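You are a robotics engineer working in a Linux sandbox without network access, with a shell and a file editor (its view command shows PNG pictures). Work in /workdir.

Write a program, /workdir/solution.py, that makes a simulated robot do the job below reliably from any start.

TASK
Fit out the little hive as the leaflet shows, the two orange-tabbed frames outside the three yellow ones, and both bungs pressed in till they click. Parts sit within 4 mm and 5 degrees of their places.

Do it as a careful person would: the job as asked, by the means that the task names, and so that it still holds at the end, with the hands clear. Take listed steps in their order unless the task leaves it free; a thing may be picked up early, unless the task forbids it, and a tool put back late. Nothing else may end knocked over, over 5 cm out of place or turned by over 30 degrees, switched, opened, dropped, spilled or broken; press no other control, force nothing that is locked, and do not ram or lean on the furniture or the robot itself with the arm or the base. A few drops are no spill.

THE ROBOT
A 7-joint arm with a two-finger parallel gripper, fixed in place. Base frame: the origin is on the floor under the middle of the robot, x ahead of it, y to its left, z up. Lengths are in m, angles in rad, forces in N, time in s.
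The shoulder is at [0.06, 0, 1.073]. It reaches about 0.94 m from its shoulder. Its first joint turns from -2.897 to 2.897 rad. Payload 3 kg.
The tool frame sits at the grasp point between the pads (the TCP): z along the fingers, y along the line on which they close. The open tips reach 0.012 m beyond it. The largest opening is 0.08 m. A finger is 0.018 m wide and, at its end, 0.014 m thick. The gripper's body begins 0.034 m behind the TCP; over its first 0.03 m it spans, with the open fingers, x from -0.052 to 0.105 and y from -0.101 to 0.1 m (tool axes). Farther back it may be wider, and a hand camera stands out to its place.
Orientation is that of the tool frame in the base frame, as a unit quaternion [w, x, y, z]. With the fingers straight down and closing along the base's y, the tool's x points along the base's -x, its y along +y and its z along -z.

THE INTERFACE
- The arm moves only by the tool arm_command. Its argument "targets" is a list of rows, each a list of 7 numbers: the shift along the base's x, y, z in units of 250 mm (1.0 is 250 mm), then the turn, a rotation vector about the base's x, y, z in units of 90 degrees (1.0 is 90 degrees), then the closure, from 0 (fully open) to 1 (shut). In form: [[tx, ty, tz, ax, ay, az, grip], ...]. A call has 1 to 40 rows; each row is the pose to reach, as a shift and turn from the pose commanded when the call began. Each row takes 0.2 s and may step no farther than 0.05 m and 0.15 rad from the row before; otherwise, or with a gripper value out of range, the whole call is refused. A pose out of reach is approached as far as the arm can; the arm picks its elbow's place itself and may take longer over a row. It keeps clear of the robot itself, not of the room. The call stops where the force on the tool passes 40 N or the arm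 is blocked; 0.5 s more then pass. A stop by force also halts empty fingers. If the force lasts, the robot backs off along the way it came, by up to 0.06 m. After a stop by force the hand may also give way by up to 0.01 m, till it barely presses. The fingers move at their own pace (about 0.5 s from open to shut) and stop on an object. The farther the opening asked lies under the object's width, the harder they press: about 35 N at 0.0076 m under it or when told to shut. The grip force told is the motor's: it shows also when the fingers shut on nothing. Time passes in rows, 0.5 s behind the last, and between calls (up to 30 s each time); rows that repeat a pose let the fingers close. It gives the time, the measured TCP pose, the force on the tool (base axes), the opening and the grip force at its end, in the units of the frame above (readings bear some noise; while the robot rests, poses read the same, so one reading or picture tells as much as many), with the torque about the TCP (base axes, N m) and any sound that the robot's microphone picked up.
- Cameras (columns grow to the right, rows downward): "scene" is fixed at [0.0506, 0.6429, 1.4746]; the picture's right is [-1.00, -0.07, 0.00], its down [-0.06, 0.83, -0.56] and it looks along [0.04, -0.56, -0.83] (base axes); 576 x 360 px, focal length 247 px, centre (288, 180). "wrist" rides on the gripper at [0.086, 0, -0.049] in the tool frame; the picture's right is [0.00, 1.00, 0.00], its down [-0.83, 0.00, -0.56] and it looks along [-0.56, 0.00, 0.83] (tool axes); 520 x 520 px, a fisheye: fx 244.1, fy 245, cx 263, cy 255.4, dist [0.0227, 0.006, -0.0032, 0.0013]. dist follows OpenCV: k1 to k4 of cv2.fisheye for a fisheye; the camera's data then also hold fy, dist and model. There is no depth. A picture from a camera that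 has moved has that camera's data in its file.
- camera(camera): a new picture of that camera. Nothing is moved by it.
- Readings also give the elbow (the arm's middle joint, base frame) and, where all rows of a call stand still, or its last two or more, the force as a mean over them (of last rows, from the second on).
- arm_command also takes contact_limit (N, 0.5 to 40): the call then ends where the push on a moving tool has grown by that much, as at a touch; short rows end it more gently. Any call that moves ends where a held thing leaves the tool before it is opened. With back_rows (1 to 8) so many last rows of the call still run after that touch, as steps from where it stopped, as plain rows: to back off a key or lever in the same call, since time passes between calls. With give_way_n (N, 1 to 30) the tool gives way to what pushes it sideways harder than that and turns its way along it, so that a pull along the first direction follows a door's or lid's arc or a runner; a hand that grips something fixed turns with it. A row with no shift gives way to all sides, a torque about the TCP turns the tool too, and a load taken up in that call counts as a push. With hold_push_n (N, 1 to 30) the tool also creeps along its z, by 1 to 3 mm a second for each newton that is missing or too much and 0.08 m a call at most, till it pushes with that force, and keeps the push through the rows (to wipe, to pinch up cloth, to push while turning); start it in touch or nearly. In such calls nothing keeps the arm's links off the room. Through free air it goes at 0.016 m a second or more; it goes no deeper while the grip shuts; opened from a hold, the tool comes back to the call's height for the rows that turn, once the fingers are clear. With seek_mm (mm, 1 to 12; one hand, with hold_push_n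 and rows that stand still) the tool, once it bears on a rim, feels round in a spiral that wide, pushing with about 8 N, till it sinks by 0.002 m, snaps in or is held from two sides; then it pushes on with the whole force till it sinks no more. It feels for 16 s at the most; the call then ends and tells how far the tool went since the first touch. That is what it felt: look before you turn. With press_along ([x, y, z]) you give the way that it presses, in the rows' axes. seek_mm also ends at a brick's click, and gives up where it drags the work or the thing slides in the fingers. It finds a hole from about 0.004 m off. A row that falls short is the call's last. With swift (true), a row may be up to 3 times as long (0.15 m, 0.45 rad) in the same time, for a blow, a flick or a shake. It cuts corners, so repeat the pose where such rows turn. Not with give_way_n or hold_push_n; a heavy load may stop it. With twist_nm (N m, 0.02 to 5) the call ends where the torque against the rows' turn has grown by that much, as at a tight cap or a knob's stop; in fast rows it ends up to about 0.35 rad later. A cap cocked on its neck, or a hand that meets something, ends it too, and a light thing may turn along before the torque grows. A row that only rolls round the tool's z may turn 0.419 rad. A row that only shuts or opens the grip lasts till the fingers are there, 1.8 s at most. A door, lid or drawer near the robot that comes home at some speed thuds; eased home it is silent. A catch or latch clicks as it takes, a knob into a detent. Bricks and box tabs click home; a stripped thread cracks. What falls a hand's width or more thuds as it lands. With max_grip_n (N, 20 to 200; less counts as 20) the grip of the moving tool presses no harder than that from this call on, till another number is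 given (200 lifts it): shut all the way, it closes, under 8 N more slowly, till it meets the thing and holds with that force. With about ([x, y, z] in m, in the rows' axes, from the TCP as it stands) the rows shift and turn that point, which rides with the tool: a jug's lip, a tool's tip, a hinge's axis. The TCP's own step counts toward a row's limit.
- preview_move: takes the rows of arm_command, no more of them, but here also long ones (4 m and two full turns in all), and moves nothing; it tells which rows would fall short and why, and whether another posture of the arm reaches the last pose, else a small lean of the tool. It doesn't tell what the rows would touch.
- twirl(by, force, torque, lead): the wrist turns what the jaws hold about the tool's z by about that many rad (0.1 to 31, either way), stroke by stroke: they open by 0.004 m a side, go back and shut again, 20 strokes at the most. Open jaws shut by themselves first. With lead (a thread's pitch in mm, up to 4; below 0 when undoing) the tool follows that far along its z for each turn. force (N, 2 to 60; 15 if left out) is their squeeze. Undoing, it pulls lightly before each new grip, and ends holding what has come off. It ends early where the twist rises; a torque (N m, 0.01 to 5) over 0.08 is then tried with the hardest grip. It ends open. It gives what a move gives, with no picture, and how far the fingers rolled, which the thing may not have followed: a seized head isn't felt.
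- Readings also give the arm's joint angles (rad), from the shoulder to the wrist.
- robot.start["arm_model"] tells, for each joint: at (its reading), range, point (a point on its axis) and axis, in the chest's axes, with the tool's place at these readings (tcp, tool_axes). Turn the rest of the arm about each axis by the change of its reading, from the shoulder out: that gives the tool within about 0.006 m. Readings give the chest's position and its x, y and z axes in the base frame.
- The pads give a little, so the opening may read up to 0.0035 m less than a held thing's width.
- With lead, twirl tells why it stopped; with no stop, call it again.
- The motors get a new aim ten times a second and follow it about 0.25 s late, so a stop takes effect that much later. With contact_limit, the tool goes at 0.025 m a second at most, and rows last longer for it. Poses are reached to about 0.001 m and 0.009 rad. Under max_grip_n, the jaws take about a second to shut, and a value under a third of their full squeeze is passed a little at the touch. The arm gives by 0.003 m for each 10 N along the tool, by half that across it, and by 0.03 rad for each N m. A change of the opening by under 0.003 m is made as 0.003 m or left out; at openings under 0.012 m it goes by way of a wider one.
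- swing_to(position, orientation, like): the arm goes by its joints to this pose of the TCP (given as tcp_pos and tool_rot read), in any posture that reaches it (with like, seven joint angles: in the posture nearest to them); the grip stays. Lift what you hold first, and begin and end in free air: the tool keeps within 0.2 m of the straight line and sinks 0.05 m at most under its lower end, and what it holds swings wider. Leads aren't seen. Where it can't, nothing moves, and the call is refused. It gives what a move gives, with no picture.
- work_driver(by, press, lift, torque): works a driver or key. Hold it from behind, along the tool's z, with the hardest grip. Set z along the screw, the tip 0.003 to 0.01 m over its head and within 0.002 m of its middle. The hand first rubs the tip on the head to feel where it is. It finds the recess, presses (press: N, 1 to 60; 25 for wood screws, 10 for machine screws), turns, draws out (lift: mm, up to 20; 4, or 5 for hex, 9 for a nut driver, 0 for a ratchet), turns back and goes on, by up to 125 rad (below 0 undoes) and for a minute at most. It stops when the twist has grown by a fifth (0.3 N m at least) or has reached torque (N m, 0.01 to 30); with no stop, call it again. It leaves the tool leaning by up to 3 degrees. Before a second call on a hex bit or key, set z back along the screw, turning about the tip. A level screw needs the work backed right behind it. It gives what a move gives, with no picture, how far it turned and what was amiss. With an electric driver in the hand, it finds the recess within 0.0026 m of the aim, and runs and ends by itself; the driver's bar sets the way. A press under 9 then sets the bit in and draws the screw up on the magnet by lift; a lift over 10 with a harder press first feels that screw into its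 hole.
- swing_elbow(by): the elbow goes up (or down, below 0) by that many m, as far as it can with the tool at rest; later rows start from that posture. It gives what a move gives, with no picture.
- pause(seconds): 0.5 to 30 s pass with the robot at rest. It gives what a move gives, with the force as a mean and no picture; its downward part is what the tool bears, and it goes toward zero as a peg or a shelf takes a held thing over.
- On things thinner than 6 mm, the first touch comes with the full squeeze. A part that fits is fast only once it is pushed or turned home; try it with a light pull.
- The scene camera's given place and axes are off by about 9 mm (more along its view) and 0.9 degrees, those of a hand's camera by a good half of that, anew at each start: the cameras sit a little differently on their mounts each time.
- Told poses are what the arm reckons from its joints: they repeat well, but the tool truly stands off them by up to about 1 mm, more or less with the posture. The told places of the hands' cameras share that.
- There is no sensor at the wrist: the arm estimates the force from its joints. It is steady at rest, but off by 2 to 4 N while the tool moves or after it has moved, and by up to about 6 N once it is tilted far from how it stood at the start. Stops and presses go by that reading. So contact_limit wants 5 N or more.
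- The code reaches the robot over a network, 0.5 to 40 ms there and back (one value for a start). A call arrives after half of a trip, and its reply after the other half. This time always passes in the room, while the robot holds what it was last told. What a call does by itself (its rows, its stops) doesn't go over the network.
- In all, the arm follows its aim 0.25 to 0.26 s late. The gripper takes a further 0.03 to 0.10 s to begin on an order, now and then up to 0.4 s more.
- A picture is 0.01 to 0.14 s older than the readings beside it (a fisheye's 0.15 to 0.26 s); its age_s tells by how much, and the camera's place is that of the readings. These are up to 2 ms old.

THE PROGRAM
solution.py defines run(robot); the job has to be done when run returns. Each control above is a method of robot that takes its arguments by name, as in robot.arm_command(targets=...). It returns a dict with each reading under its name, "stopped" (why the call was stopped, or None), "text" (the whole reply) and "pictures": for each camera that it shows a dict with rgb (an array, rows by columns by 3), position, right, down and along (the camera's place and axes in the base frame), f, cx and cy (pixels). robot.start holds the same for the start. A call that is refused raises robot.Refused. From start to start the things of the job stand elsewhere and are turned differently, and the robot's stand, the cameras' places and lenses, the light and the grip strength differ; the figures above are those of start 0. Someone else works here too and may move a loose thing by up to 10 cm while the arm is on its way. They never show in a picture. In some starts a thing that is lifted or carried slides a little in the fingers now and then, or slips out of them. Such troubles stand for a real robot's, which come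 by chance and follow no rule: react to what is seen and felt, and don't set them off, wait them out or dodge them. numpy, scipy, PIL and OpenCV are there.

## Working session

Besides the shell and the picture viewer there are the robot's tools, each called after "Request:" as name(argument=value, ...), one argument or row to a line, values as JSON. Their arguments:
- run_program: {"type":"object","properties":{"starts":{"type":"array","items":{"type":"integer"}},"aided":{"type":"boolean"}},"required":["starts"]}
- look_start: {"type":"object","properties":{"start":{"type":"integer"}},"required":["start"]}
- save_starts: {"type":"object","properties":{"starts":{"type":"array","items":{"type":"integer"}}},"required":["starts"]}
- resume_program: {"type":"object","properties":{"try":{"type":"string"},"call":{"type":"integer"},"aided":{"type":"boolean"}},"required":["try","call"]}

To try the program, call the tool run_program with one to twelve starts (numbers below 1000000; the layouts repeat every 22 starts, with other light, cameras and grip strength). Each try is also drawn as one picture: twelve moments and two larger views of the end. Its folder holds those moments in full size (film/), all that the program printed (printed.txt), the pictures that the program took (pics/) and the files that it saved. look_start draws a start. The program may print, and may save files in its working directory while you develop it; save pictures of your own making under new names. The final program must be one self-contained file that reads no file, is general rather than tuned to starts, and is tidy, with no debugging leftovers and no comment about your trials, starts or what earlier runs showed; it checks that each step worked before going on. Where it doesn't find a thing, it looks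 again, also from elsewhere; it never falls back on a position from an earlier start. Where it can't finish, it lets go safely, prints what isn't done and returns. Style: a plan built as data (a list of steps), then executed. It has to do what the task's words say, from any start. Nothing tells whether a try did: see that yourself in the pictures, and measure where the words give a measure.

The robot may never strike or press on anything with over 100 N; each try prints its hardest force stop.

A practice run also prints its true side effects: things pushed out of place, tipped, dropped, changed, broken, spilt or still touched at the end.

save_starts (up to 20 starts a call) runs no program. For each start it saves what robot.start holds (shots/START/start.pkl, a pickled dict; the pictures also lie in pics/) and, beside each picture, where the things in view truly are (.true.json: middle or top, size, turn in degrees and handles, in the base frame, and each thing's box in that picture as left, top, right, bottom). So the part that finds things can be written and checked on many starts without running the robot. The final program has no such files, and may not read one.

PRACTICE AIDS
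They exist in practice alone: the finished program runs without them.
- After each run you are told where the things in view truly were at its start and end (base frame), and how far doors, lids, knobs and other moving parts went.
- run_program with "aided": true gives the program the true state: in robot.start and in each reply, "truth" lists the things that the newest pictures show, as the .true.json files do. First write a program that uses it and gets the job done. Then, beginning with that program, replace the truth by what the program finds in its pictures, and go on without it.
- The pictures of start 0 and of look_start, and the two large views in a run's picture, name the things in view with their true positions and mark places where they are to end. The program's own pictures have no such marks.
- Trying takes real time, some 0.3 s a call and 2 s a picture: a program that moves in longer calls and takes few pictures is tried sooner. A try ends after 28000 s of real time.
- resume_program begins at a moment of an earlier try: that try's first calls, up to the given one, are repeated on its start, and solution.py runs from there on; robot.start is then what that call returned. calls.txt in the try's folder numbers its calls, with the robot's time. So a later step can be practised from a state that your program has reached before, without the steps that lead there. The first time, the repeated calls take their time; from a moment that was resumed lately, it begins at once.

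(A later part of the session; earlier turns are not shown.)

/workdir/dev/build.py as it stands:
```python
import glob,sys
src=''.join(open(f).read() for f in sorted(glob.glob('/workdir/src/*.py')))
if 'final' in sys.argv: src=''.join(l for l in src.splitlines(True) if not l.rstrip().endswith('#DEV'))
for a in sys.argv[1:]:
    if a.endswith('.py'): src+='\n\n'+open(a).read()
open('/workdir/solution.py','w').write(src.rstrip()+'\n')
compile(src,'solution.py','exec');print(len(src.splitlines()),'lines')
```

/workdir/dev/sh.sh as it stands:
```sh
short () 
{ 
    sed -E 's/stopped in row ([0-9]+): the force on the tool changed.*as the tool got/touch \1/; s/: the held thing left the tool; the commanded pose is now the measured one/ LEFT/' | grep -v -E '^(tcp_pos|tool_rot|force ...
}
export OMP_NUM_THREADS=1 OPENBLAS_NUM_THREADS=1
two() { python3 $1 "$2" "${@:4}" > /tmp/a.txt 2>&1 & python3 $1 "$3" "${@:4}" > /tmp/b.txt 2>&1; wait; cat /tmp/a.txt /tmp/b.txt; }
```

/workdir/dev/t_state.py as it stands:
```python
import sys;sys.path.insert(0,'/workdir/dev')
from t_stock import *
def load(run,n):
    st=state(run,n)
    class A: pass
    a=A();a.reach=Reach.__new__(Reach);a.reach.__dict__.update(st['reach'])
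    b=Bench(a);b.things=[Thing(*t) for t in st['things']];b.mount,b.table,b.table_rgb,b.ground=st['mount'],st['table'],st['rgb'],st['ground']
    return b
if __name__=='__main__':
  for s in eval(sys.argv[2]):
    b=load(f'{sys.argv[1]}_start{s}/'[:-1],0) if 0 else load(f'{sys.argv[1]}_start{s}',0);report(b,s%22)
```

Request:
run_program(
  starts=[42,43,44,45,46,47,48,49,50,51],
)

```text
start 42: the program ran to its end; ended at 797 s after 398 calls; force stops 0; side effects: none; picture: runs/024_start42/film.png
truly, at the start (base frame, m): hive box middle [0.558, 0.344, 0.805], turned 86.0 degrees; full comb frame middle [0.655, 0.026, 0.797], turned -90.0 degrees; wax sheet frame middle [0.655, 0.14, 0.797], turned -90.0 degrees; wax sheet frame middle [0.655, 0.064, 0.797], turned -90.0 degrees; wax sheet frame middle [0.655, -0.05, 0.797], turned -90.0 degrees; full comb frame middle [0.655, -0.012, 0.797], turned -90.0 degrees; queen excluder grid middle [0.655, 0.102, 0.794], turned -90.0 degrees; green feeder middle [0.512, 0.126, 0.766], turned -110.0 degrees; cork float middle [0.512, 0.018, 0.763], turned 0.0 degrees; entrance gate middle [0.383, 0.083, 0.752], turned 29.0 degrees; crown board middle [0.479, 0.706, 0.754], turned -84.0 degrees; hive roof middle [0.68, 0.656, 0.777], turned -101.0 degrees; red bung middle [0.463, 0.53, 0.751], turned -51.0 degrees; red bung middle [0.707, 0.337, 0.751], turned 93.0 degrees
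truly, at the end (base frame, m): hive box middle [0.559, 0.346, 0.805], turned 86.0 degrees; hive roof middle [0.543, 0.346, 0.896], turned -94.0 degrees
second bung pressed in: the fingers missed the bung
The hive is fitted out.

start 43: the program ran to its end; ended at 735 s after 365 calls; force stops 0; side effects: none; picture: runs/024_start43/film.png
truly, at the start (base frame, m): hive box middle [0.625, 0.302, 0.805], turned 95.0 degrees; full comb frame middle [0.655, -0.024, 0.797], turned -90.0 degrees; wax sheet frame middle [0.655, 0.09, 0.797], turned -90.0 degrees; wax sheet frame middle [0.655, 0.014, 0.797], turned -90.0 degrees; wax sheet frame middle [0.655, -0.1, 0.797], turned -90.0 degrees; full comb frame middle [0.655, -0.062, 0.797], turned -90.0 degrees; queen excluder grid middle [0.655, 0.052, 0.794], turned -90.0 degrees; green feeder middle [0.491, -0.099, 0.766], turned -21.0 degrees; cork float middle [0.619, -0.176, 0.763], turned 126.0 degrees; entrance gate middle [0.479, 0.237, 0.751], turned -139.0 degrees; crown board middle [0.446, 0.622, 0.754], turned -91.0 degrees; hive roof middle [0.639, 0.598, 0.777], turned -88.0 degrees; red bung middle [0.435, 0.338, 0.751], turned -95.0 degrees; red bung middle [0.475, 0.063, 0.751], turned 90.0 degrees
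truly, at the end (base frame, m): hive box middle [0.638, 0.3, 0.805], turned 96.0 degrees; hive roof middle [0.622, 0.298, 0.896], turned -84.0 degrees; hive leaflet middle [0.873, 0.486, 0.873], turned -85.0 degrees
The hive is fitted out.

start 44: the program ran to its end; ended at 867 s after 434 calls; force stops 1, the hardest at 40 N; side effects: none; picture: runs/024_start44/film.png
truly, at the start (base frame, m): hive box middle [0.759, 0.25, 0.805], turned -3.0 degrees; full comb frame middle [0.755, -0.074, 0.797], turned -90.0 degrees; wax sheet frame middle [0.755, 0.04, 0.797], turned -90.0 degrees; wax sheet frame middle [0.755, -0.036, 0.797], turned -90.0 degrees; wax sheet frame middle [0.755, -0.15, 0.797], turned -90.0 degrees; full comb frame middle [0.755, -0.112, 0.797], turned -90.0 degrees; queen excluder grid middle [0.755, 0.002, 0.794], turned -90.0 degrees; green feeder middle [0.619, 0.045, 0.766], turned -127.0 degrees; cork float middle [0.569, -0.111, 0.763], turned 32.0 degrees; entrance gate middle [0.524, 0.234, 0.752], turned 4.0 degrees; crown board middle [0.576, 0.543, 0.754], turned -103.0 degrees; hive roof middle [0.779, 0.512, 0.777], turned -96.0 degrees; red bung middle [0.586, 0.234, 0.751], turned -172.0 degrees; red bung middle [0.542, 0.32, 0.751], turned 178.0 degrees
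truly, at the end (base frame, m): hive box middle [0.759, 0.25, 0.805], turned -3.0 degrees; hive roof middle [0.759, 0.266, 0.896], turned 177.0 degrees; hive leaflet middle [1.043, 0.517, 0.873], turned -86.0 degrees
float in the feeder: stopped in row 9: the held thing left the tool; the commanded pose is now the measured one
roof on top: the hand met something on its way to the roof
roof on top: the hand met something on its way to the roof
The hive is fitted out.

start 45: the program ran to its end; ended at 921 s after 449 calls; force stops 0; side effects: none; picture: runs/024_start45/film.png
truly, at the start (base frame, m): hive box middle [0.711, 0.224, 0.805], turned -88.0 degrees; full comb frame middle [0.705, -0.124, 0.797], turned -90.0 degrees; wax sheet frame middle [0.705, -0.01, 0.797], turned -90.0 degrees; wax sheet frame middle [0.705, -0.086, 0.797], turned -90.0 degrees; wax sheet frame middle [0.705, -0.2, 0.797], turned -90.0 degrees; full comb frame middle [0.705, -0.162, 0.797], turned -90.0 degrees; queen excluder grid middle [0.705, -0.048, 0.794], turned -90.0 degrees; green feeder middle [0.525, -0.04, 0.766], turned -90.0 degrees; cork float middle [0.582, -0.214, 0.763], turned 106.0 degrees; entrance gate middle [0.557, 0.034, 0.752], turned -26.0 degrees; crown board middle [0.516, 0.54, 0.754], turned -82.0 degrees; hive roof middle [0.703, 0.519, 0.777], turned -87.0 degrees; red bung middle [0.478, 0.221, 0.751], turned 95.0 degrees; red bung middle [0.675, 0.042, 0.751], turned -69.0 degrees
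truly, at the end (base frame, m): hive box middle [0.681, 0.22, 0.805], turned 2.0 degrees; hive roof middle [0.679, 0.235, 0.896], turned -178.0 degrees; hive leaflet middle [0.935, 0.498, 0.873], turned -96.0 degrees
float in the feeder: the float does not go in
The hive is fitted out.

start 46: the program ran to its end; ended at 733 s after 389 calls; force stops 0; side effects: none; picture: runs/024_start46/film.png
truly, at the start (base frame, m): hive box middle [0.78, 0.138, 0.805], turned 30.0 degrees; full comb frame middle [0.805, -0.174, 0.797], turned -90.0 degrees; wax sheet frame middle [0.805, -0.06, 0.797], turned -90.0 degrees; wax sheet frame middle [0.805, -0.136, 0.797], turned -90.0 degrees; wax sheet frame middle [0.805, -0.25, 0.797], turned -90.0 degrees; full comb frame middle [0.805, -0.212, 0.797], turned -90.0 degrees; queen excluder grid middle [0.805, -0.098, 0.794], turned -90.0 degrees; green feeder middle [0.635, -0.081, 0.766], turned 153.0 degrees; cork float middle [0.679, -0.246, 0.763], turned 30.0 degrees; entrance gate middle [0.573, 0.249, 0.752], turned 166.0 degrees; crown board middle [0.599, 0.505, 0.754], turned -89.0 degrees; hive roof middle [0.806, 0.483, 0.777], turned -102.0 degrees; red bung middle [0.541, -0.023, 0.751], turned 3.0 degrees; red bung middle [0.579, -0.192, 0.751], turned -128.0 degrees
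truly, at the end (base frame, m): hive box middle [0.782, 0.14, 0.805], turned 30.0 degrees; hive roof middle [0.775, 0.154, 0.896], turned -150.0 degrees; hive leaflet middle [1.075, 0.326, 0.873], turned -82.0 degrees
The hive is fitted out.

start 47: the program ran to its end; ended at 953 s after 517 calls; force stops 0; side effects: none; picture: runs/024_start47/film.png
truly, at the start (base frame, m): hive box middle [0.751, 0.115, 0.805], turned 8.0 degrees; full comb frame middle [0.755, -0.174, 0.797], turned -90.0 degrees; wax sheet frame middle [0.755, -0.06, 0.797], turned -90.0 degrees; wax sheet frame middle [0.755, -0.136, 0.797], turned -90.0 degrees; wax sheet frame middle [0.755, -0.25, 0.797], turned -90.0 degrees; full comb frame middle [0.755, -0.212, 0.797], turned -90.0 degrees; queen excluder grid middle [0.755, -0.098, 0.794], turned -90.0 degrees; green feeder middle [0.63, -0.141, 0.766], turned 35.0 degrees; cork float middle [0.535, -0.27, 0.763], turned -157.0 degrees; entrance gate middle [0.539, 0.174, 0.752], turned -11.0 degrees; crown board middle [0.555, 0.471, 0.754], turned 77.0 degrees; hive roof middle [0.746, 0.448, 0.777], turned -91.0 degrees; red bung middle [0.482, 0.064, 0.751], turned -96.0 degrees; red bung middle [0.532, -0.025, 0.751], turned -148.0 degrees
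truly, at the end (base frame, m): hive box middle [0.754, 0.117, 0.805], turned 8.0 degrees; entrance gate middle [0.763, 0.05, 0.787], turned 8.0 degrees; hive roof middle [0.751, 0.134, 0.896], turned 7.0 degrees; hive leaflet middle [0.977, 0.456, 0.873], turned -94.0 degrees
crown board on the hive: stopped in row 4: the held thing left the tool; the commanded pose is now the measured one
crown board on the hive: the crown board does not go in
The hive is fitted out.

start 48: the program ran to its end; ended at 921 s after 486 calls; force stops 0; side effects: none; picture: runs/024_start48/film.png
truly, at the start (base frame, m): hive box middle [0.686, 0.118, 0.805], turned 177.0 degrees; full comb frame middle [0.705, -0.124, 0.797], turned -90.0 degrees; wax sheet frame middle [0.705, -0.01, 0.797], turned -90.0 degrees; wax sheet frame middle [0.705, -0.086, 0.797], turned -90.0 degrees; wax sheet frame middle [0.705, -0.2, 0.797], turned -90.0 degrees; full comb frame middle [0.705, -0.162, 0.797], turned -90.0 degrees; queen excluder grid middle [0.705, -0.048, 0.794], turned -90.0 degrees; green feeder middle [0.553, -0.052, 0.766], turned 117.0 degrees; cork float middle [0.549, -0.153, 0.763], turned 121.0 degrees; entrance gate middle [0.502, 0.275, 0.752], turned 12.0 degrees; crown board middle [0.512, 0.481, 0.754], turned -94.0 degrees; hive roof middle [0.713, 0.544, 0.777], turned -76.0 degrees; red bung middle [0.656, 0.273, 0.751], turned 111.0 degrees; red bung middle [0.595, 0.285, 0.751], turned 163.0 degrees
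truly, at the end (base frame, m): hive box middle [0.685, 0.118, 0.805], turned 177.0 degrees; hive roof middle [0.682, 0.102, 0.896], turned 177.0 degrees; hive leaflet middle [0.978, 0.372, 0.873], turned -97.0 degrees
crown board on the hive: the crown board does not go in
The hive is fitted out.

start 49: the program ran to its end; ended at 741 s after 378 calls; force stops 0; side effects: none; picture: runs/024_start49/film.png
truly, at the start (base frame, m): hive box middle [0.673, 0.307, 0.805], turned -90.0 degrees; full comb frame middle [0.705, -0.024, 0.797], turned -90.0 degrees; wax sheet frame middle [0.705, 0.09, 0.797], turned -90.0 degrees; wax sheet frame middle [0.705, 0.014, 0.797], turned -90.0 degrees; wax sheet frame middle [0.705, -0.1, 0.797], turned -90.0 degrees; full comb frame middle [0.705, -0.062, 0.797], turned -90.0 degrees; queen excluder grid middle [0.705, 0.052, 0.794], turned -90.0 degrees; green feeder middle [0.572, -0.105, 0.766], turned -164.0 degrees; cork float middle [0.592, 0.117, 0.763], turned -144.0 degrees; entrance gate middle [0.517, 0.139, 0.749], turned -112.0 degrees; crown board middle [0.51, 0.597, 0.754], turned 83.0 degrees; hive roof middle [0.719, 0.619, 0.777], turned -97.0 degrees; red bung middle [0.471, 0.025, 0.751], turned -23.0 degrees; red bung middle [0.448, 0.298, 0.751], turned 22.0 degrees
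truly, at the end (base frame, m): hive box middle [0.672, 0.305, 0.805], turned -89.0 degrees; entrance gate middle [0.605, 0.305, 0.787], turned -89.0 degrees; hive roof middle [0.689, 0.306, 0.896], turned -90.0 degrees; hive leaflet middle [0.985, 0.457, 0.873], turned -95.0 degrees
The hive is fitted out.

start 50: the program ran to its end; ended at 777 s after 375 calls; force stops 0; side effects: none; picture: runs/024_start50/film.png
truly, at the start (base frame, m): hive box middle [0.695, 0.145, 0.805], turned -164.0 degrees; full comb frame middle [0.705, -0.124, 0.797], turned -90.0 degrees; wax sheet frame middle [0.705, -0.01, 0.797], turned -90.0 degrees; wax sheet frame middle [0.705, -0.086, 0.797], turned -90.0 degrees; wax sheet frame middle [0.705, -0.2, 0.797], turned -90.0 degrees; full comb frame middle [0.705, -0.162, 0.797], turned -90.0 degrees; queen excluder grid middle [0.705, -0.048, 0.794], turned -90.0 degrees; green feeder middle [0.533, -0.055, 0.766], turned -174.0 degrees; cork float middle [0.58, -0.19, 0.763], turned -42.0 degrees; entrance gate middle [0.441, 0.146, 0.752], turned -10.0 degrees; crown board middle [0.504, 0.589, 0.754], turned 89.0 degrees; hive roof middle [0.713, 0.496, 0.777], turned 74.0 degrees; red bung middle [0.49, 0.394, 0.751], turned -1.0 degrees; red bung middle [0.515, 0.342, 0.751], turned 4.0 degrees
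truly, at the end (base frame, m): hive box middle [0.694, 0.144, 0.805], turned -164.0 degrees; hive roof middle [0.697, 0.128, 0.896], turned -164.0 degrees
The hive is fitted out.

start 51: the program ran to its end; ended at 785 s after 388 calls; force stops 0; side effects: none; picture: runs/024_start51/film.png
truly, at the start (base frame, m): hive box middle [0.731, 0.205, 0.805], turned -83.0 degrees; full comb frame middle [0.705, -0.074, 0.797], turned -90.0 degrees; wax sheet frame middle [0.705, 0.04, 0.797], turned -90.0 degrees; wax sheet frame middle [0.705, -0.036, 0.797], turned -90.0 degrees; wax sheet frame middle [0.705, -0.15, 0.797], turned -90.0 degrees; full comb frame middle [0.705, -0.112, 0.797], turned -90.0 degrees; queen excluder grid middle [0.705, 0.002, 0.794], turned -90.0 degrees; green feeder middle [0.524, 0.063, 0.766], turned -88.0 degrees; cork float middle [0.537, -0.067, 0.763], turned 24.0 degrees; entrance gate middle [0.488, 0.15, 0.768], turned 84.0 degrees; crown board middle [0.548, 0.485, 0.754], turned -90.0 degrees; hive roof middle [0.745, 0.504, 0.777], turned -98.0 degrees; red bung middle [0.463, 0.304, 0.751], turned 44.0 degrees; red bung middle [0.453, -0.029, 0.751], turned -132.0 degrees
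truly, at the end (base frame, m): hive box middle [0.733, 0.205, 0.805], turned -84.0 degrees; entrance gate middle [0.666, 0.197, 0.787], turned -84.0 degrees; hive roof middle [0.749, 0.206, 0.896], turned -84.0 degrees; hive leaflet middle [0.98, 0.46, 0.873], turned -95.0 degrees
orange frame in slot 1: stopped in row 4: the held thing left the tool; the commanded pose is now the measured one
yellow frame in slot 3: stopped in row 4: the held thing left the tool; the commanded pose is now the measured one
The hive is fitted out.
```

```bash
cd /workdir; cat dev/tries.py; python3 dev/tries.py 024; source dev/sh.sh; echo; sed -n '/== float/,/== gate/p' runs/024_start45/log.txt | short 130 | head -70
```

```text
import glob,re,collections,sys
D=collections.defaultdict(list)
for f in sorted(g for a in sys.argv[1:] for g in glob.glob(f'runs/{a}_*/log.txt')):
    s=f.split('start')[1].split('/')[0];cur=None
    for l in open(f):
        if l.startswith('  way'):
            m=re.match(r'  way ([a-z ]+) (True|False) \w+ ([\d.]+) ([\d.]+)',l);cur=[]
            if m[2]=='True': D[m[1]].append((s,round(float(m[4])),cur))
        if l.startswith('   left'): cur.append(round(float(re.search(r'\) ([-\d.]+)',l)[1])))
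for k,v in D.items(): print(k,len(v),' '.join(f'{s}@{a}:{c}'.replace(' ','') for s,a,c in v if len(c)>1 or k=='gate'))
orange frame 21 47@0:[9,1]
yellow frame 31 
grid 10 
feeder 10 50@0:[14,14,14,14,16,1]
float 12 45@0:[4,4,45,6,38,7,39,5,37,32]
gate 10 42@2:[0] 43@2:[0] 44@2:[0] 45@2:[0] 46@2:[0] 47@2:[-1] 48@2:[-1] 49@2:[0] 50@2:[0] 51@8:[0]
crown board 13 43@0:[4,0] 46@0:[4,4,9,9,-1] 47@0:[5,7,9,7,5,5,9,9,9,9] 48@0:[4,5,10,5,5,5,5,9,9,10] 51@0:[9,0]
bung 21 
roof 10 49@10:[12,12,13,1]

== float in the feeder 338.6
  way float True False 0.0 0.0 12.0 28.0 [728.67, 140.44, 811.2] 0.0 True
   confirm float 0.57 0.92 [-0.3, -0.0, 0.0, 0.0, 0.0, 0.0]
   grip 10.7 36.9 [-0.1, -0.1, -0.3, -0.3, -0.0, 0.0]
   in hand [0.61, 0.66] [0.6, 0.1, -4.3, -1.3, 0.6, 0.1]
   confirm feeder 0.67 0.66 [-0.7, -0.3, 0.0, 0.0, 0.0, -0.3]
   stop: touch 23 [] [-0.6, 0.1, 0.1] [0.09, -0.16, 0.14]
   left (0, 0) 4.33 [-0.6, 0.1, 0.1] [0.09, -0.16, 0.14]
   in hand [0.65, 0.64] [0.1, -0.3, -0.0, -0.5, 0.3, 0.0]
   confirm feeder 0.68 0.67 [-0.0, 0.1, 0.0, 0.0, 0.0, -0.0]
   stop: touch 22 [] [-1.3, 0.0, -0.9] [-0.07, -0.03, 0.09]
   left (0, 0) 4.36 [-1.3, 0.0, -0.9] [-0.07, -0.03, 0.09]
   in hand [0.66, 0.66] [-0.1, 0.0, -0.3, 0.0, 0.4, 0.0]
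   confirm feeder 0.71 0.64 [0.0, -0.1, 0.0, 0.0, 0.0, -0.1]
   stop: touch 9 [] [-1.5, 1.1, 0.3] [0.08, -0.27, 0.24]
   left (0, 1.5) 44.71 [-1.5, 1.1, 0.3] [0.08, -0.27, 0.24]
   in hand [0.48, 0.69] [3.9, 0.0, -0.8, 1.1, -15.4, -2.3]
   confirm feeder 0.69 0.7 [-0.0, 1.0, 0.0, 0.0, 0.0, 0.1]
   stop: touch 21 [] [0.9, -0.4, 1.0] [0.08, 0.15, 0.14]
   left (0, -1.5) 6.28 [0.9, -0.4, 1.0] [0.08, 0.15, 0.14]
   in hand [0.65, 0.67] [0.3, 0.2, 0.9, -0.1, -3.8, -0.8]
   confirm feeder 0.64 0.66 [0.1, 0.5, 0.0, 0.0, 0.0, -0.2]
   stop: touch 5 [] [-0.7, -1.4, 0.2] [0.15, 0.11, -0.02]
   left (1.8, 0) 37.6 [-0.7, -1.4, 0.2] [0.15, 0.11, -0.02]
   in hand [0.63, 0.65] [0.0, -0.3, -1.0, 0.1, -1.3, -0.6]
   confirm feeder 0.66 0.56 [0.2, -0.2, 0.0, 0.0, 0.0, -0.1]
   stop: touch 21 [] [0.0, -1.3, 0.2] [0.17, -0.06, -0.04]
   left (-1.8, 0) 6.56 [0.0, -1.3, 0.2] [0.17, -0.06, -0.04]
   in hand [0.62, 0.61] [-0.8, -0.1, -0.8, -0.4, -0.1, -0.8]
   confirm feeder 0.61 0.53 [-0.2, -1.0, 0.0, 0.0, 0.0, 0.4]
   stop: touch 6 [] [-0.1, -2.2, 0.9] [0.27, -0.03, -0.11]
   left (2, 2) 38.72 [-0.1, -2.2, 0.9] [0.27, -0.03, -0.11]
   in hand [0.66, 0.66] [-1.8, -0.1, 0.9, 0.4, 1.8, 0.2]
   confirm feeder 0.66 0.57 [-0.7, -0.1, 0.0, 0.0, 0.0, 0.2]
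   stop: touch 21 [] [-0.2, -1.6, 0.8] [0.15, -0.06, 0.0]
   left (-2, -2) 5.35 [-0.2, -1.6, 0.8] [0.15, -0.06, 0.0]
   in hand [0.67, 0.68] [-0.6, 0.2, 0.7, 0.3, 2.0, -1.9]
   confirm feeder 0.52 0.58 [-1.1, 0.7, 0.0, 0.0, 0.0, -0.8]
   stop: touch 7 [] [0.2, 0.6, 0.9] [0.02, 0.07, -0.01]
   left (2, -2) 36.98 [0.2, 0.6, 0.9] [0.02, 0.07, -0.01]
   in hand [0.66, 0.67] [2.9, 0.5, 0.2, 2.3, -3.2, -0.5]
   confirm feeder 0.59 0.62 [1.2, 0.1, 0.0, 0.0, 0.0, 0.4]
   stop: touch 7 [] [1.7, 0.5, 0.7] [-0.05, 0.03, -0.21]
   left (-2, 2) 32.38 [1.7, 0.5, 0.7] [-0.05, 0.03, -0.21]
  TROUBLE the float does not go in
   in hand [0.3, 0.35] [0.2, -0.6, 2.2, 1.8, 4.3, -1.0]
   stop: touch 26 [] [1.0, -1.0, -0.2] [-0.04, 0.05, -0.14]
   search float [287.33, 287.3, 287.2, 286.82, 286.77, 286.69, 282.15, 281.75] [[591.0, -229.0, 762.0]]
   seen float 0.67 0.91 [591.03, -229.13, 762.2] 0.0
  way float True False 0.0 0.0 12.0 28.0 [729.4, 141.61, 811.2] 0.0 True
   confirm float 0.65 0.95 [0.1, 0.3, 0.0, 0.0, -0.0, -0.0]
   grip 10.7 36.7 [0.2, 0.1, 0.4, 0.1, 0.0, -0.4]
   in hand [0.64, 0.69] [-3.0, 0.2, -1.2, 0.7, 2.3, 1.5]
   confirm feeder 0.77 0.64 [3.3, 6.0, 0.0, 0.0, 0.0, 1.7]
   left (0, 0) 0.51 [-0.8, -1.3, 4.8] [0.46, -0.06, 0.2]
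   confirm feeder 0.75 0.61 [-0.1, 0.1, 0.0, 0.0, 0.0, 0.0]
   sits float 0.75 [0.5, 1.3, 1.0, 0.2, -0.4, 0.3]
== gate in front of the entrance 541.9
```

```bash
cd /workdir; source dev/sh.sh; for s in 47 48; do echo "#### $s"; sed -n '/== crown/,/== first/p' runs/024_start$s/log.txt | short 130 | grep -v -E 'sits (orange|yellow|grid|feeder|float|gate)' | head -75; done
```

```text
#### 47
== crown board on the hive 477.4
   confirm hive 0.56 0.82 [0.6, -1.0, 0.0, 0.0, 0.0, -0.3]
   confirm hive 0.72 0.95 [-0.7, -0.1, 0.0, 0.0, 0.0, 0.3]
  way crown board True False 0.0 0.0 24.0 40.0 [750.32, 133.2, 861.61] 0.0 True
   confirm hive 0.59 0.81 [0.7, 0.1, 0.0, 0.0, 0.0, -0.4]
   confirm crown board 0.82 0.91 [-0.2, -0.2, 0.0, 0.0, 0.0, -0.2]
   confirm crown board 0.88 0.92 [0.7, 0.0, 0.0, 0.0, 0.0, 0.1]
   grip 23.2 31.2 [0.5, -0.5, 0.7, 0.2, -0.1, 0.3]
   stop: stopped in row 4 LEFT [] [-1.3, 2.4, 2.2] [-0.28, -0.19, -0.35]
  TROUBLE stopped in row 4 LEFT
   search crown board [869.89, 869.51, 869.48, 869.45, 869.36, 869.26, 869.16, 868.9] [[554.0, 470.0, 754.0]]
   seen crown board 0.83 0.92 [553.85, 469.55, 754.11] 0.0
  way crown board True False 0.0 0.0 24.0 40.0 [750.98, 133.35, 861.61] 0.0 True
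   confirm hive 0.59 0.82 [0.1, 0.1, 0.0, 0.0, 0.0, -0.0]
   confirm crown board 0.81 0.92 [-0.5, 0.1, 0.0, -0.0, -0.0, -0.1]
   confirm crown board 0.85 0.91 [0.8, -0.2, -0.0, 0.0, 0.0, 0.1]
   grip 22.9 30.8 [0.6, 0.6, 0.2, 0.0, -0.0, 0.4]
   in hand [0.76, 0.76] [0.7, 0.0, -0.5, -0.0, -0.1, -0.4]
   stop: touch 9 [] [-1.9, 1.8, 0.9] [-0.35, 0.13, -0.02]
   left (0, 0) 5.14 [-1.9, 1.8, 0.9] [-0.35, 0.13, -0.02]
   in hand [0.82, 0.71] [0.1, 0.1, 0.3, 1.5, -0.2, -0.0]
   goal [750.98, 133.35, 861.61] 7.3
   in hand [0.8, 0.8] [-0.3, -0.3, -0.1, 1.5, -0.1, 0.0]
   stop: touch 8 [] [1.0, 1.5, 0.7] [-0.44, -0.07, -0.23]
   left (0, 0) 6.53 [1.0, 1.5, 0.7] [-0.44, -0.07, -0.23]
   in hand [0.79, 0.79] [0.4, 0.0, 0.4, 1.0, 0.1, -0.4]
   goal [750.98, 133.35, 861.61] 7.3
   in hand [0.79, 0.79] [0.0, 0.1, 0.5, 1.0, 0.0, -0.3]
   stop: touch 7 [] [-1.8, 1.3, 1.6] [-0.19, -0.37, -0.08]
   left (0, 1.5) 9.05 [-1.8, 1.3, 1.6] [-0.19, -0.37, -0.08]
   in hand [0.81, 0.81] [0.4, 0.1, -0.2, -0.1, -0.2, 0.1]
   goal [750.79, 134.83, 861.61] 7.3
   in hand [0.77, 0.77] [0.0, 0.2, -0.2, -0.2, -0.2, 0.1]
   stop: touch 8 [] [3.3, 2.5, 0.3] [-0.11, -0.2, -0.03]
   left (0, -1.5) 6.59 [3.3, 2.5, 0.3] [-0.11, -0.2, -0.03]
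   in hand [0.83, 0.83] [0.0, -0.2, 0.2, -0.7, -3.4, 0.2]
   goal [751.17, 131.86, 861.61] 7.3
   in hand [0.8, 0.8] [0.3, -0.1, 0.0, -0.8, -2.7, 0.1]
   stop: touch 10 [] [-2.2, 2.9, 5.5] [-0.46, 0.14, 0.04]
   left (1.8, 0) 4.88 [-2.2, 2.9, 5.5] [-0.46, 0.14, 0.04]
   in hand [0.86, 0.7] [-0.2, -0.1, 0.3, -2.1, -0.1, -0.3]
   goal [752.77, 133.57, 861.61] 7.3
   in hand [0.79, 0.76] [-0.3, 0.1, -0.0, -2.1, -0.2, -0.3]
   stop: touch 9 [] [-0.9, 0.6, 1.7] [-0.27, -0.08, -0.02]
   left (-1.8, 0) 4.68 [-0.9, 0.6, 1.7] [-0.27, -0.08, -0.02]
   in hand [0.79, 0.62] [0.1, 0.0, -0.0, 1.8, -0.3, 0.1]
   goal [749.2, 133.12, 861.61] 7.3
   in hand [0.79, 0.79] [0.1, -0.2, -0.0, 1.8, -0.3, 0.1]
   stop: touch 7 [] [1.9, 0.6, 2.0] [-0.03, -0.05, -0.04]
   left (2, 2) 9.0 [1.9, 0.6, 2.0] [-0.03, -0.05, -0.04]
   in hand [0.81, 0.81] [0.2, -0.0, -0.4, -0.1, 0.0, -0.1]
   goal [752.71, 135.58, 861.61] 7.3
   in hand [0.79, 0.79] [0.0, 0.1, -0.0, -0.2, 0.2, 0.0]
   stop: touch 7 [] [0.8, 2.1, 2.9] [-0.37, 0.09, -0.02]
   left (-2, -2) 9.25 [0.8, 2.1, 2.9] [-0.37, 0.09, -0.02]
   in hand [0.83, 0.83] [0.2, -0.0, -0.1, -0.1, -0.5, -0.0]
   goal [749.25, 131.11, 861.61] 7.3
   in hand [0.79, 0.79] [-0.1, -0.1, -0.3, -0.0, -0.3, 0.0]
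   stop: touch 6 [] [-0.6, 0.7, 2.5] [-0.29, -0.18, -0.15]
   left (2, -2) 9.45 [-0.6, 0.7, 2.5] [-0.29, -0.18, -0.15]
   in hand [0.84, 0.84] [0.2, 0.1, 0.3, -0.1, -0.2, -0.1]
   goal [753.22, 131.62, 861.61] 7.3
   in hand [0.79, 0.79] [0.2, -0.0, 0.3, -0.1, -0.1, 0.0]
   stop: touch 5 [] [-1.1, 2.2, 3.1] [-0.19, -0.14, -0.1]
   left (-2, 2) 9.04 [-1.1, 2.2, 3.1] [-0.19, -0.14, -0.1]
   in hand [0.81, 0.81] [0.0, 0.2, -0.2, -0.1, 0.2, -0.1]
   goal [748.74, 135.08, 861.61] 7.3
  TROUBLE the crown board does not go in
   in hand [0.72, 0.72] [-1.6, 1.2, 0.7, -0.2, 1.0, -4.2]
   search crown board [859.42, 858.63, 858.61, 858.59, 858.54, 858.36, 858.28, 858.15] [[554.0, 470.0, 754.0]]
   seen crown board 0.81 0.92 [553.94, 470.79, 754.11] 0.0
  way crown board True False 0.0 0.0 24.0 40.0 [751.05, 133.4, 861.61] 0.0 True
   confirm hive 0.58 0.81 [-0.1, 0.3, 0.0, 0.0, 0.0, 0.1]
   confirm crown board 0.82 0.92 [0.2, 0.0, 0.0, 0.0, 0.0, -0.1]
   confirm crown board 0.87 0.91 [0.9, -0.1, 0.0, -0.0, -0.0, 0.2]
#### 48
== crown board on the hive 480.7
   confirm hive 0.63 0.81 [0.5, -0.2, 0.0, 0.0, 0.0, -0.3]
   confirm hive 0.66 0.88 [-0.5, 0.5, 0.0, 0.0, 0.0, 0.2]
  way crown board True False 0.0 0.0 24.0 40.0 [684.27, 102.02, 861.86] 0.0 True
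   confirm hive 0.62 0.81 [0.3, -0.4, 0.0, 0.0, 0.0, -0.1]
   confirm crown board 0.81 0.91 [0.2, 0.5, 0.0, 0.0, 0.0, -0.1]
   confirm crown board 0.83 0.92 [0.1, -0.3, 0.0, 0.0, 0.0, 0.1]
   grip 22.8 39.9 [0.3, -0.0, -0.3, 0.1, -0.0, 0.0]
   in hand [0.75, 0.75] [-1.2, 0.4, -0.0, -0.3, 0.1, -0.2]
   stop: touch 9 [] [-1.7, 0.5, -0.4] [0.23, -0.06, -0.07]
   left (0, 0) 4.46 [-1.7, 0.5, -0.4] [0.23, -0.06, -0.07]
   in hand [0.77, 0.77] [0.2, 0.1, -0.4, 1.7, -0.0, 0.4]
   goal [684.27, 102.02, 861.86] 177.11
   in hand [0.74, 0.74] [-0.1, 0.0, -0.2, 1.5, 0.1, 0.3]
   stop: touch 9 [] [-2.9, 1.2, 1.0] [0.14, -0.35, -0.05]
   left (0, 0) 4.98 [-2.9, 1.2, 1.0] [0.14, -0.35, -0.05]
   in hand [0.75, 0.75] [0.2, 0.1, -0.3, 1.3, 0.1, 0.1]
   goal [684.27, 102.02, 861.86] 177.11
   in hand [0.75, 0.75] [0.0, 0.0, -0.4, 1.0, 0.0, -0.0]
   stop: touch 7 [] [-1.2, -0.5, -1.3] [0.18, -0.06, -0.14]
   left (0, 1.5) 9.54 [-1.2, -0.5, -1.3] [0.18, -0.06, -0.14]
   in hand [0.77, 0.77] [-0.4, 0.1, 0.1, -0.1, 0.1, 0.0]
   goal [684.19, 100.52, 861.86] 177.11
   in hand [0.75, 0.75] [0.1, -0.4, 0.1, -0.0, 0.2, 0.0]
   stop: touch 10 [] [-1.9, -0.8, -1.1] [0.29, -0.25, 0.07]
   left (0, -1.5) 4.7 [-1.9, -0.8, -1.1] [0.29, -0.25, 0.07]
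   in hand [0.82, 0.82] [-0.5, 0.2, 0.0, -0.4, -3.9, 0.4]
   goal [684.35, 103.52, 861.86] 177.11
   in hand [0.74, 0.74] [-0.5, 0.2, -0.0, -0.5, -3.8, 0.3]
   stop: touch 8 [] [-2.4, -0.7, -1.2] [0.19, -0.25, -0.11]
   left (1.8, 0) 5.21 [-2.4, -0.7, -1.2] [0.19, -0.25, -0.11]
   in hand [0.79, 0.65] [0.1, 0.1, 0.5, -1.7, -0.2, -0.2]
   goal [682.47, 102.11, 861.86] 177.11
   in hand [0.74, 0.74] [0.2, -0.1, 0.5, -1.7, -0.2, -0.2]
   stop: touch 9 [] [-0.1, -0.9, -1.6] [0.3, -0.11, -0.1]
   left (-1.8, 0) 4.93 [-0.1, -0.9, -1.6] [0.3, -0.11, -0.1]
   in hand [0.8, 0.65] [0.0, 0.3, -0.4, 1.5, 0.1, 0.2]
   goal [686.07, 101.92, 861.86] 177.11
   in hand [0.74, 0.58] [0.1, 0.2, -0.5, 1.4, -0.0, 0.1]
   stop: touch 9 [] [0.1, -1.3, 0.6] [0.46, -0.22, -0.02]
   left (2, 2) 4.94 [0.1, -1.3, 0.6] [0.46, -0.22, -0.02]
   in hand [0.65, 0.66] [2.7, -0.3, -1.7, -0.0, 1.5, -0.0]
   goal [682.17, 100.13, 861.86] 177.11
   in hand [0.79, 0.79] [-0.3, 0.1, 0.1, -0.1, 3.8, -0.1]
   stop: touch 7 [] [-1.6, -0.6, 4.4] [0.11, 0.21, 0.13]
   left (-2, -2) 9.15 [-1.6, -0.6, 4.4] [0.11, 0.21, 0.13]
   in hand [0.79, 0.62] [0.5, -0.3, -0.2, 0.0, -0.1, 0.0]
   goal [686.37, 103.91, 861.86] 177.11
   in hand [0.75, 0.75] [0.6, 0.2, 0.1, -0.1, 0.1, 0.0]
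   stop: touch 7 [] [-2.0, -1.5, -1.8] [0.34, -0.24, -0.03]
   left (2, -2) 9.12 [-2.0, -1.5, -1.8] [0.34, -0.24, -0.03]
   in hand [0.8, 0.8] [-0.4, -0.4, -0.2, 0.1, -0.2, 0.0]
   goal [682.38, 104.12, 861.86] 177.11
   in hand [0.75, 0.75] [-0.2, -0.1, -0.4, 0.0, -0.0, -0.0]
   stop: touch 7 [] [-0.7, -0.4, -0.1] [0.14, -0.19, 0.08]
   left (-2, 2) 9.65 [-0.7, -0.4, -0.1] [0.14, -0.19, 0.08]
   in hand [0.76, 0.76] [0.3, -0.2, 0.3, -0.0, -0.1, 0.1]
   goal [686.16, 99.92, 861.86] 177.11
  TROUBLE the crown board does not go in
   in hand [0.73, 0.72] [0.5, 0.3, 0.1, -0.0, 0.1, 0.0]
   search crown board [935.37, 935.33, 935.15, 935.0, 935.0, 934.9, 934.88, 934.4] [[512.0, 482.0, 755.0]]
   seen crown board 0.87 0.91 [511.64, 481.97, 754.36] 0.0
  way crown board True False 0.0 0.0 24.0 40.0 [684.0, 102.4, 861.86] 0.0 True
   confirm hive 0.66 0.85 [0.1, -0.0, 0.0, 0.0, 0.0, 0.1]
   confirm crown board 0.85 0.91 [0.1, -0.0, -0.0, -0.0, 0.0, -0.1]
   confirm crown board 0.85 0.92 [0.1, 0.2, 0.0, 0.0, -0.0, 0.1]
   grip 22.8 40.1 [0.2, 0.7, 0.4, -0.1, 0.1, -0.1]
   in hand [0.75, 0.75] [-1.4, 0.3, -1.0, -0.0, 0.1, -0.1]
   left (0, 0) 0.62 [-0.2, 0.0, 1.4] [0.05, 0.27, 0.18]
   sits crown board 0.83 [-0.6, -0.1, 0.1, 0.2, 0.1, 0.1]
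== first bung pressed in 738.8
```

```bash
cd /workdir; source dev/sh.sh; sed -n '/== feeder/,/== float/p' runs/024_start50/log.txt | short 130 | grep -v stop: ; sed -n '/== roof/,$p' runs/024_start49/log.txt | short 130 | grep -v -E 'stop:|goal';  sed -n '/== roof/,$p' runs/024_start44/log.txt | short 150; grep -n 'force on the tool pass\|40 N\|blocked' runs/024_start44/log.txt | cut -c1-300
```

```text
== feeder behind the grid 339.9
  way feeder True False 0.0 0.0 24.0 40.0 [617.98, 107.1, 807.94] 0.0 True
   confirm feeder 0.73 0.88 [0.1, 0.1, 0.0, 0.0, 0.0, -0.0]
   grip 23.2 32.8 [-0.1, -0.4, -0.3, 0.1, 0.1, -0.4]
   in hand [0.6, 0.62] [0.1, -0.4, -0.3, -1.1, -0.1, 0.9]
   confirm hive 0.68 0.63 [0.5, -0.3, 0.0, 0.0, 0.0, 0.3]
   left (0, 0) 14.27 [-0.3, 1.0, 3.5] [-0.06, -0.01, 0.04]
   in hand [0.59, 0.59] [0.3, -0.0, 0.1, 0.1, -0.1, 0.0]
   confirm hive 0.72 0.62 [0.0, -0.1, 0.0, 0.0, 0.0, 0.0]
   left (0, 0) 14.12 [1.3, 1.4, 2.6] [-0.1, 0.2, 0.42]
   in hand [0.61, 0.61] [-0.6, -0.1, 0.1, -0.2, 0.3, -0.0]
   confirm hive 0.73 0.63 [0.1, -0.2, 0.0, 0.0, 0.0, -0.1]
   left (0, 1.5) 13.92 [0.3, 1.1, 1.2] [-0.03, 0.0, 0.22]
   in hand [0.59, 0.61] [-0.2, -0.0, -0.1, 0.1, -0.1, 0.1]
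   confirm hive 0.72 0.63 [-0.4, 0.2, 0.0, 0.0, 0.0, -0.0]
   left (0, -1.5) 13.95 [2.5, 0.3, 2.0] [0.12, 0.08, 0.07]
   in hand [0.59, 0.57] [-0.1, 0.3, -0.4, 0.1, 7.2, 0.1]
   confirm hive 0.73 0.62 [-0.1, 0.1, 0.0, 0.0, 0.0, -0.0]
   left (1.8, 0) 15.55 [0.2, -0.5, 1.6] [0.28, 0.03, -0.01]
   in hand [0.6, 0.6] [0.1, 0.1, -0.0, -0.0, -0.1, -0.0]
   confirm hive 0.7 0.56 [0.3, 0.0, 0.0, 0.0, 0.0, 0.2]
   left (-1.8, 0) 0.58 [0.6, 0.2, 2.1] [0.2, 0.12, 0.01]
   confirm hive 0.64 0.58 [-0.4, 0.3, 0.0, 0.0, 0.0, -0.3]
   sits feeder 0.66 [-0.0, -1.4, -0.3, -0.6, 0.2, 0.1]
== float in the feeder 429.8
== roof on top 622.1
  way roof False True 30.95 30.95 17.81 33.81 [600.0, 600.0, 739.51] 0.0 True
   confirm roof 0.81 0.89 [-0.4, -0.5, 0.0, 0.0, 0.0, -0.2]
   grip 17.4 16.9 [0.8, 0.4, -0.4, -0.3, 0.1, 0.1]
   dragged [-0.1, -0.0, -0.2, 0.2, 0.1, 0.2] [2.6, 1.0, 4.3] 17.4
   confirm roof 0.82 0.56 [0.7, 1.5, 0.0, -0.0, -0.0, 0.7]
  way roof True False 9.93 10.0 16.0 32.0 [689.83, 306.97, 857.51] 0.0 True
   confirm hive 0.79 0.92 [1.7, -1.2, 0.0, 0.0, 0.0, 0.7]
   confirm roof 0.81 0.69 [0.5, -0.1, 0.0, 0.0, 0.0, -0.1]
   confirm roof 0.84 0.83 [0.1, 0.1, 0.0, -0.0, -0.0, 0.0]
   grip 15.8 28.1 [0.5, 0.3, 0.6, 0.0, 0.2, 0.1]
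   in hand [0.76, 0.77] [-1.0, 0.1, -0.3, 0.0, -0.4, 0.1]
   left (0, 0) 12.18 [1.8, 2.8, 0.2] [-0.38, 0.22, 0.26]
   in hand [0.78, 0.79] [-0.9, -0.2, -0.1, -0.2, 0.0, -0.0]
   in hand [0.74, 0.74] [-1.0, 0.1, 0.1, -0.1, 0.0, 0.0]
   left (0, 0) 12.24 [-1.1, 2.0, 0.6] [-0.27, -0.14, 0.17]
   in hand [0.76, 0.76] [-1.2, -0.4, -0.1, -0.0, 0.1, -0.1]
   in hand [0.76, 0.76] [-0.7, -0.2, -0.6, 0.0, 0.1, -0.0]
   left (0, 1.5) 13.0 [-1.2, 1.8, 0.3] [-0.22, -0.25, 0.14]
   in hand [0.78, 0.78] [-1.3, 0.2, 0.4, 0.0, -0.1, -0.0]
   in hand [0.75, 0.73] [-1.3, 0.0, 0.3, -0.0, 0.0, 0.0]
   left (0, -1.5) 0.86 [-0.9, -0.8, 5.0] [-0.06, 0.15, 0.59]
   sits roof 0.8 [1.9, -0.4, 0.9, -0.2, -0.2, -0.5]
== roof on top 683.0
  way roof False True 30.0 30.0 16.0 32.0 [660.0, 520.0, 739.65] 0.0 True
   confirm roof 0.8 0.87 [0.1, 0.0, 0.0, 0.0, 0.0, -0.1]
   stop: touch 16 [] [-1.8, 0.2, 0.3] [0.07, -0.06, 0.07]
   met at [-25.4, -0.1, -43.5, 0.3, 0.5, 0.1] [-1.8, 0.2, 0.3] [0.07, -0.06, 0.07]
  TROUBLE the hand met something on its way to the roof
   search roof [687.62, 687.56, 675.61, 675.35, 675.34, 675.33, 675.3, 440.95] [[779.0, 512.0, 776.0]]
   seen roof 0.75 0.91 [779.22, 512.24, 776.65] 0.0
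  way roof False True 30.0 30.0 16.0 32.0 [660.0, 520.0, 739.65] 0.0 True
   confirm roof 0.79 0.88 [-0.3, -0.0, 0.0, -0.0, -0.0, -0.1]
   stop: touch 17 [] [-0.8, 0.7, 2.7] [-0.28, -0.25, 0.12]
   met at [-24.7, -0.1, -43.7, 0.6, 0.7, -0.0] [-0.8, 0.7, 2.7] [-0.28, -0.25, 0.12]
  TROUBLE the hand met something on its way to the roof
   search roof [691.08, 690.49, 690.4, 690.27, 690.04, 689.89, 681.67, 681.24] [[779.0, 512.0, 776.0]]
   seen roof 0.75 0.91 [779.01, 512.28, 776.65] 0.0
  way roof False True 17.96 17.96 19.19 35.19 [660.0, 520.0, 739.65] 0.0 True
   confirm roof 0.87 0.88 [0.0, -0.1, 0.0, 0.0, -0.0, -0.0]
   grip 18.5 19.3 [0.1, 0.0, -0.6, -0.3, 0.3, 0.5]
   dragged [0.2, -0.0, -0.1, -0.1, 0.1, 0.0] [0.8, -1.2, 4.5] 18.5
   confirm roof 0.84 0.65 [-0.3, 0.3, -0.0, -0.0, 0.0, 0.1]
  way roof True False 0.11 0.0 16.0 32.0 [759.3, 266.72, 857.65] 0.0 True
   confirm hive 0.8 0.92 [-0.2, 0.2, 0.0, 0.0, 0.0, -0.0]
   confirm roof 0.82 0.78 [0.3, 0.2, 0.0, 0.0, -0.0, -0.0]
   confirm roof 0.86 0.86 [0.3, 0.2, 0.0, -0.0, 0.0, 0.1]
   grip 15.9 33.8 [0.0, -0.2, 0.2, 0.1, 0.1, 0.1]
   in hand [0.76, 0.75] [-0.5, 1.2, 0.0, 0.1, -0.1, 0.1]
   left (0, 0) 0.71 [-0.2, -0.6, 2.1] [0.09, -0.2, 0.22]
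   sits roof 0.75 [-0.2, -0.4, 0.6, -0.1, -0.1, 0.1]
151:   stop: stopped in row 2: the force on the tool passed its limit at 40 N (the readings are from after the stop); the commanded pose is now the measured one [] [0.3, 1.3, 1.0] [-0.19, -0.13, 0.18]
```

```bash
cd /workdir; source dev/sh.sh; sed -n '138,165p' runs/024_start44/log.txt | short 150; ls runs/024_start44 runs/024_start44/film; grep -n 'touch\|changed' runs/024_start44/calls.txt | tail -5 | cut -c1-200; head -3 runs/024_start44/calls.txt | cut -c1-200; cat dev/looks.py; cat dev/resume.py
```

```text
   pressed 0.5 True
   confirm crown board 0.89 0.76 [-0.2, -0.3, 0.0, 0.0, 0.0, 0.1]
   sits bung 0.72 [0.3, -0.1, 0.3, 0.0, -0.1, -0.0]
== second bung pressed in 645.9
  way bung True False 10.0 10.0 30.0 46.0 [830.3, 263.02, 862.65] 0.0 True
   confirm bung 0.71 0.96 [0.5, 0.4, 0.0, 0.0, 0.0, 0.0]
   grip 28.9 33.8 [-0.1, 0.2, 0.1, -0.1, 0.0, -0.2]
   in hand [0.75, 0.75] [1.7, 1.2, 5.7, -0.2, 0.0, 0.1]
   confirm crown board 0.8 0.88 [-0.1, 0.1, 0.0, 0.0, 0.0, -0.1]
   stop: touch 8 [] [0.7, -1.0, 3.0] [0.09, -0.12, 0.11]
   left (0, 0) 7.32 [0.7, -1.0, 3.0] [0.09, -0.12, 0.11]
   stop: None ['heard: snap'] [-10.2, -3.6, 25.0] [-0.07, -0.04, 0.19]
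   pressed -0.18 True
   stop: stopped in row 2: the force on the tool passed its limit at 40 N (the readings are from after the stop); the commanded pose is now the measur
   confirm crown board 0.7 0.82 [0.1, 0.4, 0.0, 0.0, 0.0, -0.1]
   sits bung 0.71 [0.8, 0.0, -0.0, -0.3, 0.2, 0.0]
== roof on top 683.0
  way roof False True 30.0 30.0 16.0 32.0 [660.0, 520.0, 739.65] 0.0 True
   confirm roof 0.8 0.87 [0.1, 0.0, 0.0, 0.0, 0.0, -0.1]
   stop: touch 16 [] [-1.8, 0.2, 0.3] [0.07, -0.06, 0.07]
   met at [-25.4, -0.1, -43.5, 0.3, 0.5, 0.1] [-1.8, 0.2, 0.3] [0.07, -0.06, 0.07]
  TROUBLE the hand met something on its way to the roof
   search roof [687.62, 687.56, 675.61, 675.35, 675.34, 675.33, 675.3, 440.95] [[779.0, 512.0, 776.0]]
   seen roof 0.75 0.91 [779.22, 512.24, 776.65] 0.0
  way roof False True 30.0 30.0 16.0 32.0 [660.0, 520.0, 739.65] 0.0 True
   confirm roof 0.79 0.88 [-0.3, -0.0, 0.0, -0.0, -0.0, -0.1]
   stop: touch 17 [] [-0.8, 0.7, 2.7] [-0.28, -0.25, 0.12]
   met at [-24.7, -0.1, -43.7, 0.6, 0.7, -0.0] [-0.8, 0.7, 2.7] [-0.28, -0.25, 0.12]
runs/024_start44:
calls.txt
film
film.png
log.txt
pics
printed.txt
solution.py
state0.pkl
state1.pkl
state10.pkl
state11.pkl
state12.pkl
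state2.pkl
state3.pkl
state4.pkl
state5.pkl
state6.pkl
state7.pkl
state8.pkl
state9.pkl

runs/024_start44/film:
00_0s.png
01_24s.png
02_98s.png
03_125s.png
04_166s.png
05_214s.png
06_282s.png
07_352s.png
08_442s.png
09_544s.png
10_714s.png
11_867s.png
1 1.7 s swing_to
2 3.2 s arm_command
3 3.3 s camera
import sys;sys.path.insert(0,'/workdir/dev')
from t_state import *
def looks(run):
    V=list(named_views(run).values())[1:]
    T=[float(l.split()[1]) for l in open(f'runs/{run}/calls.txt') if l.split()[3]=='camera']
    L=[json.loads(l) for l in open(f'runs/{run}/looks.jsonl')]
    for v,l,t in zip(V,L,T): v.opening=l['opening'];l['t']=t
    return V,L
def after(L,t): return [i for i,l in enumerate(L) if l['t']>t+.1][0]
"""usage: resume.py RUN STEP -> builds solution.py that goes on from that step; prints try and call"""
import sys,glob,pickle,base64,subprocess
d='/workdir/runs/'+sys.argv[1];n=int(sys.argv[2]);last=int(sys.argv[3]) if len(sys.argv)>3 else 99
st=pickle.load(open(f'{d}/state{n}.pkl','rb'))
calls=[l.split() for l in open(d+'/calls.txt')]
call=max(int(c[0]) for c in calls if float(c[1])<=st['time']+0.06)
import numpy as np
def plain(x):
    if isinstance(x,np.ndarray): return ('A',x.tolist())
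    if isinstance(x,dict): return {k:plain(v) for k,v in x.items()}
    if isinstance(x,(list,tuple)): return [plain(v) for v in x]
    return x.item() if isinstance(x,np.generic) else x
open('/tmp/extra.py','w').write(f'''
def _un(x):
    if isinstance(x,tuple): return np.array(x[1])
    if isinstance(x,dict): return {{k:_un(v) for k,v in x.items()}}
    if isinstance(x,list): return [_un(v) for v in x]
    return x
ST=_un({plain(st)!r})
Reach.__init__=lambda s,start: s.__dict__.update(ST["reach"])
def _survey(b):
    b.things=[Thing(*t) for t in ST["things"]]
    b.mount,b.table,b.table_rgb,b.ground,b.arm.asked=ST["mount"],ST["table"],ST["rgb"],ST["ground"],ST["asked"]
    b.look()
Bench.survey=_survey
_run=run
def run(robot):
    global PLAN
    if "tool_rot" not in robot.start: robot.start.update(robot.pause(seconds=0.5))
    PLAN=PLAN[{n}:{last}]
    _run(robot)
''')
subprocess.run(['python3','/workdir/dev/build.py','/tmp/extra.py'])
print(d.split('/')[-1],call)
```

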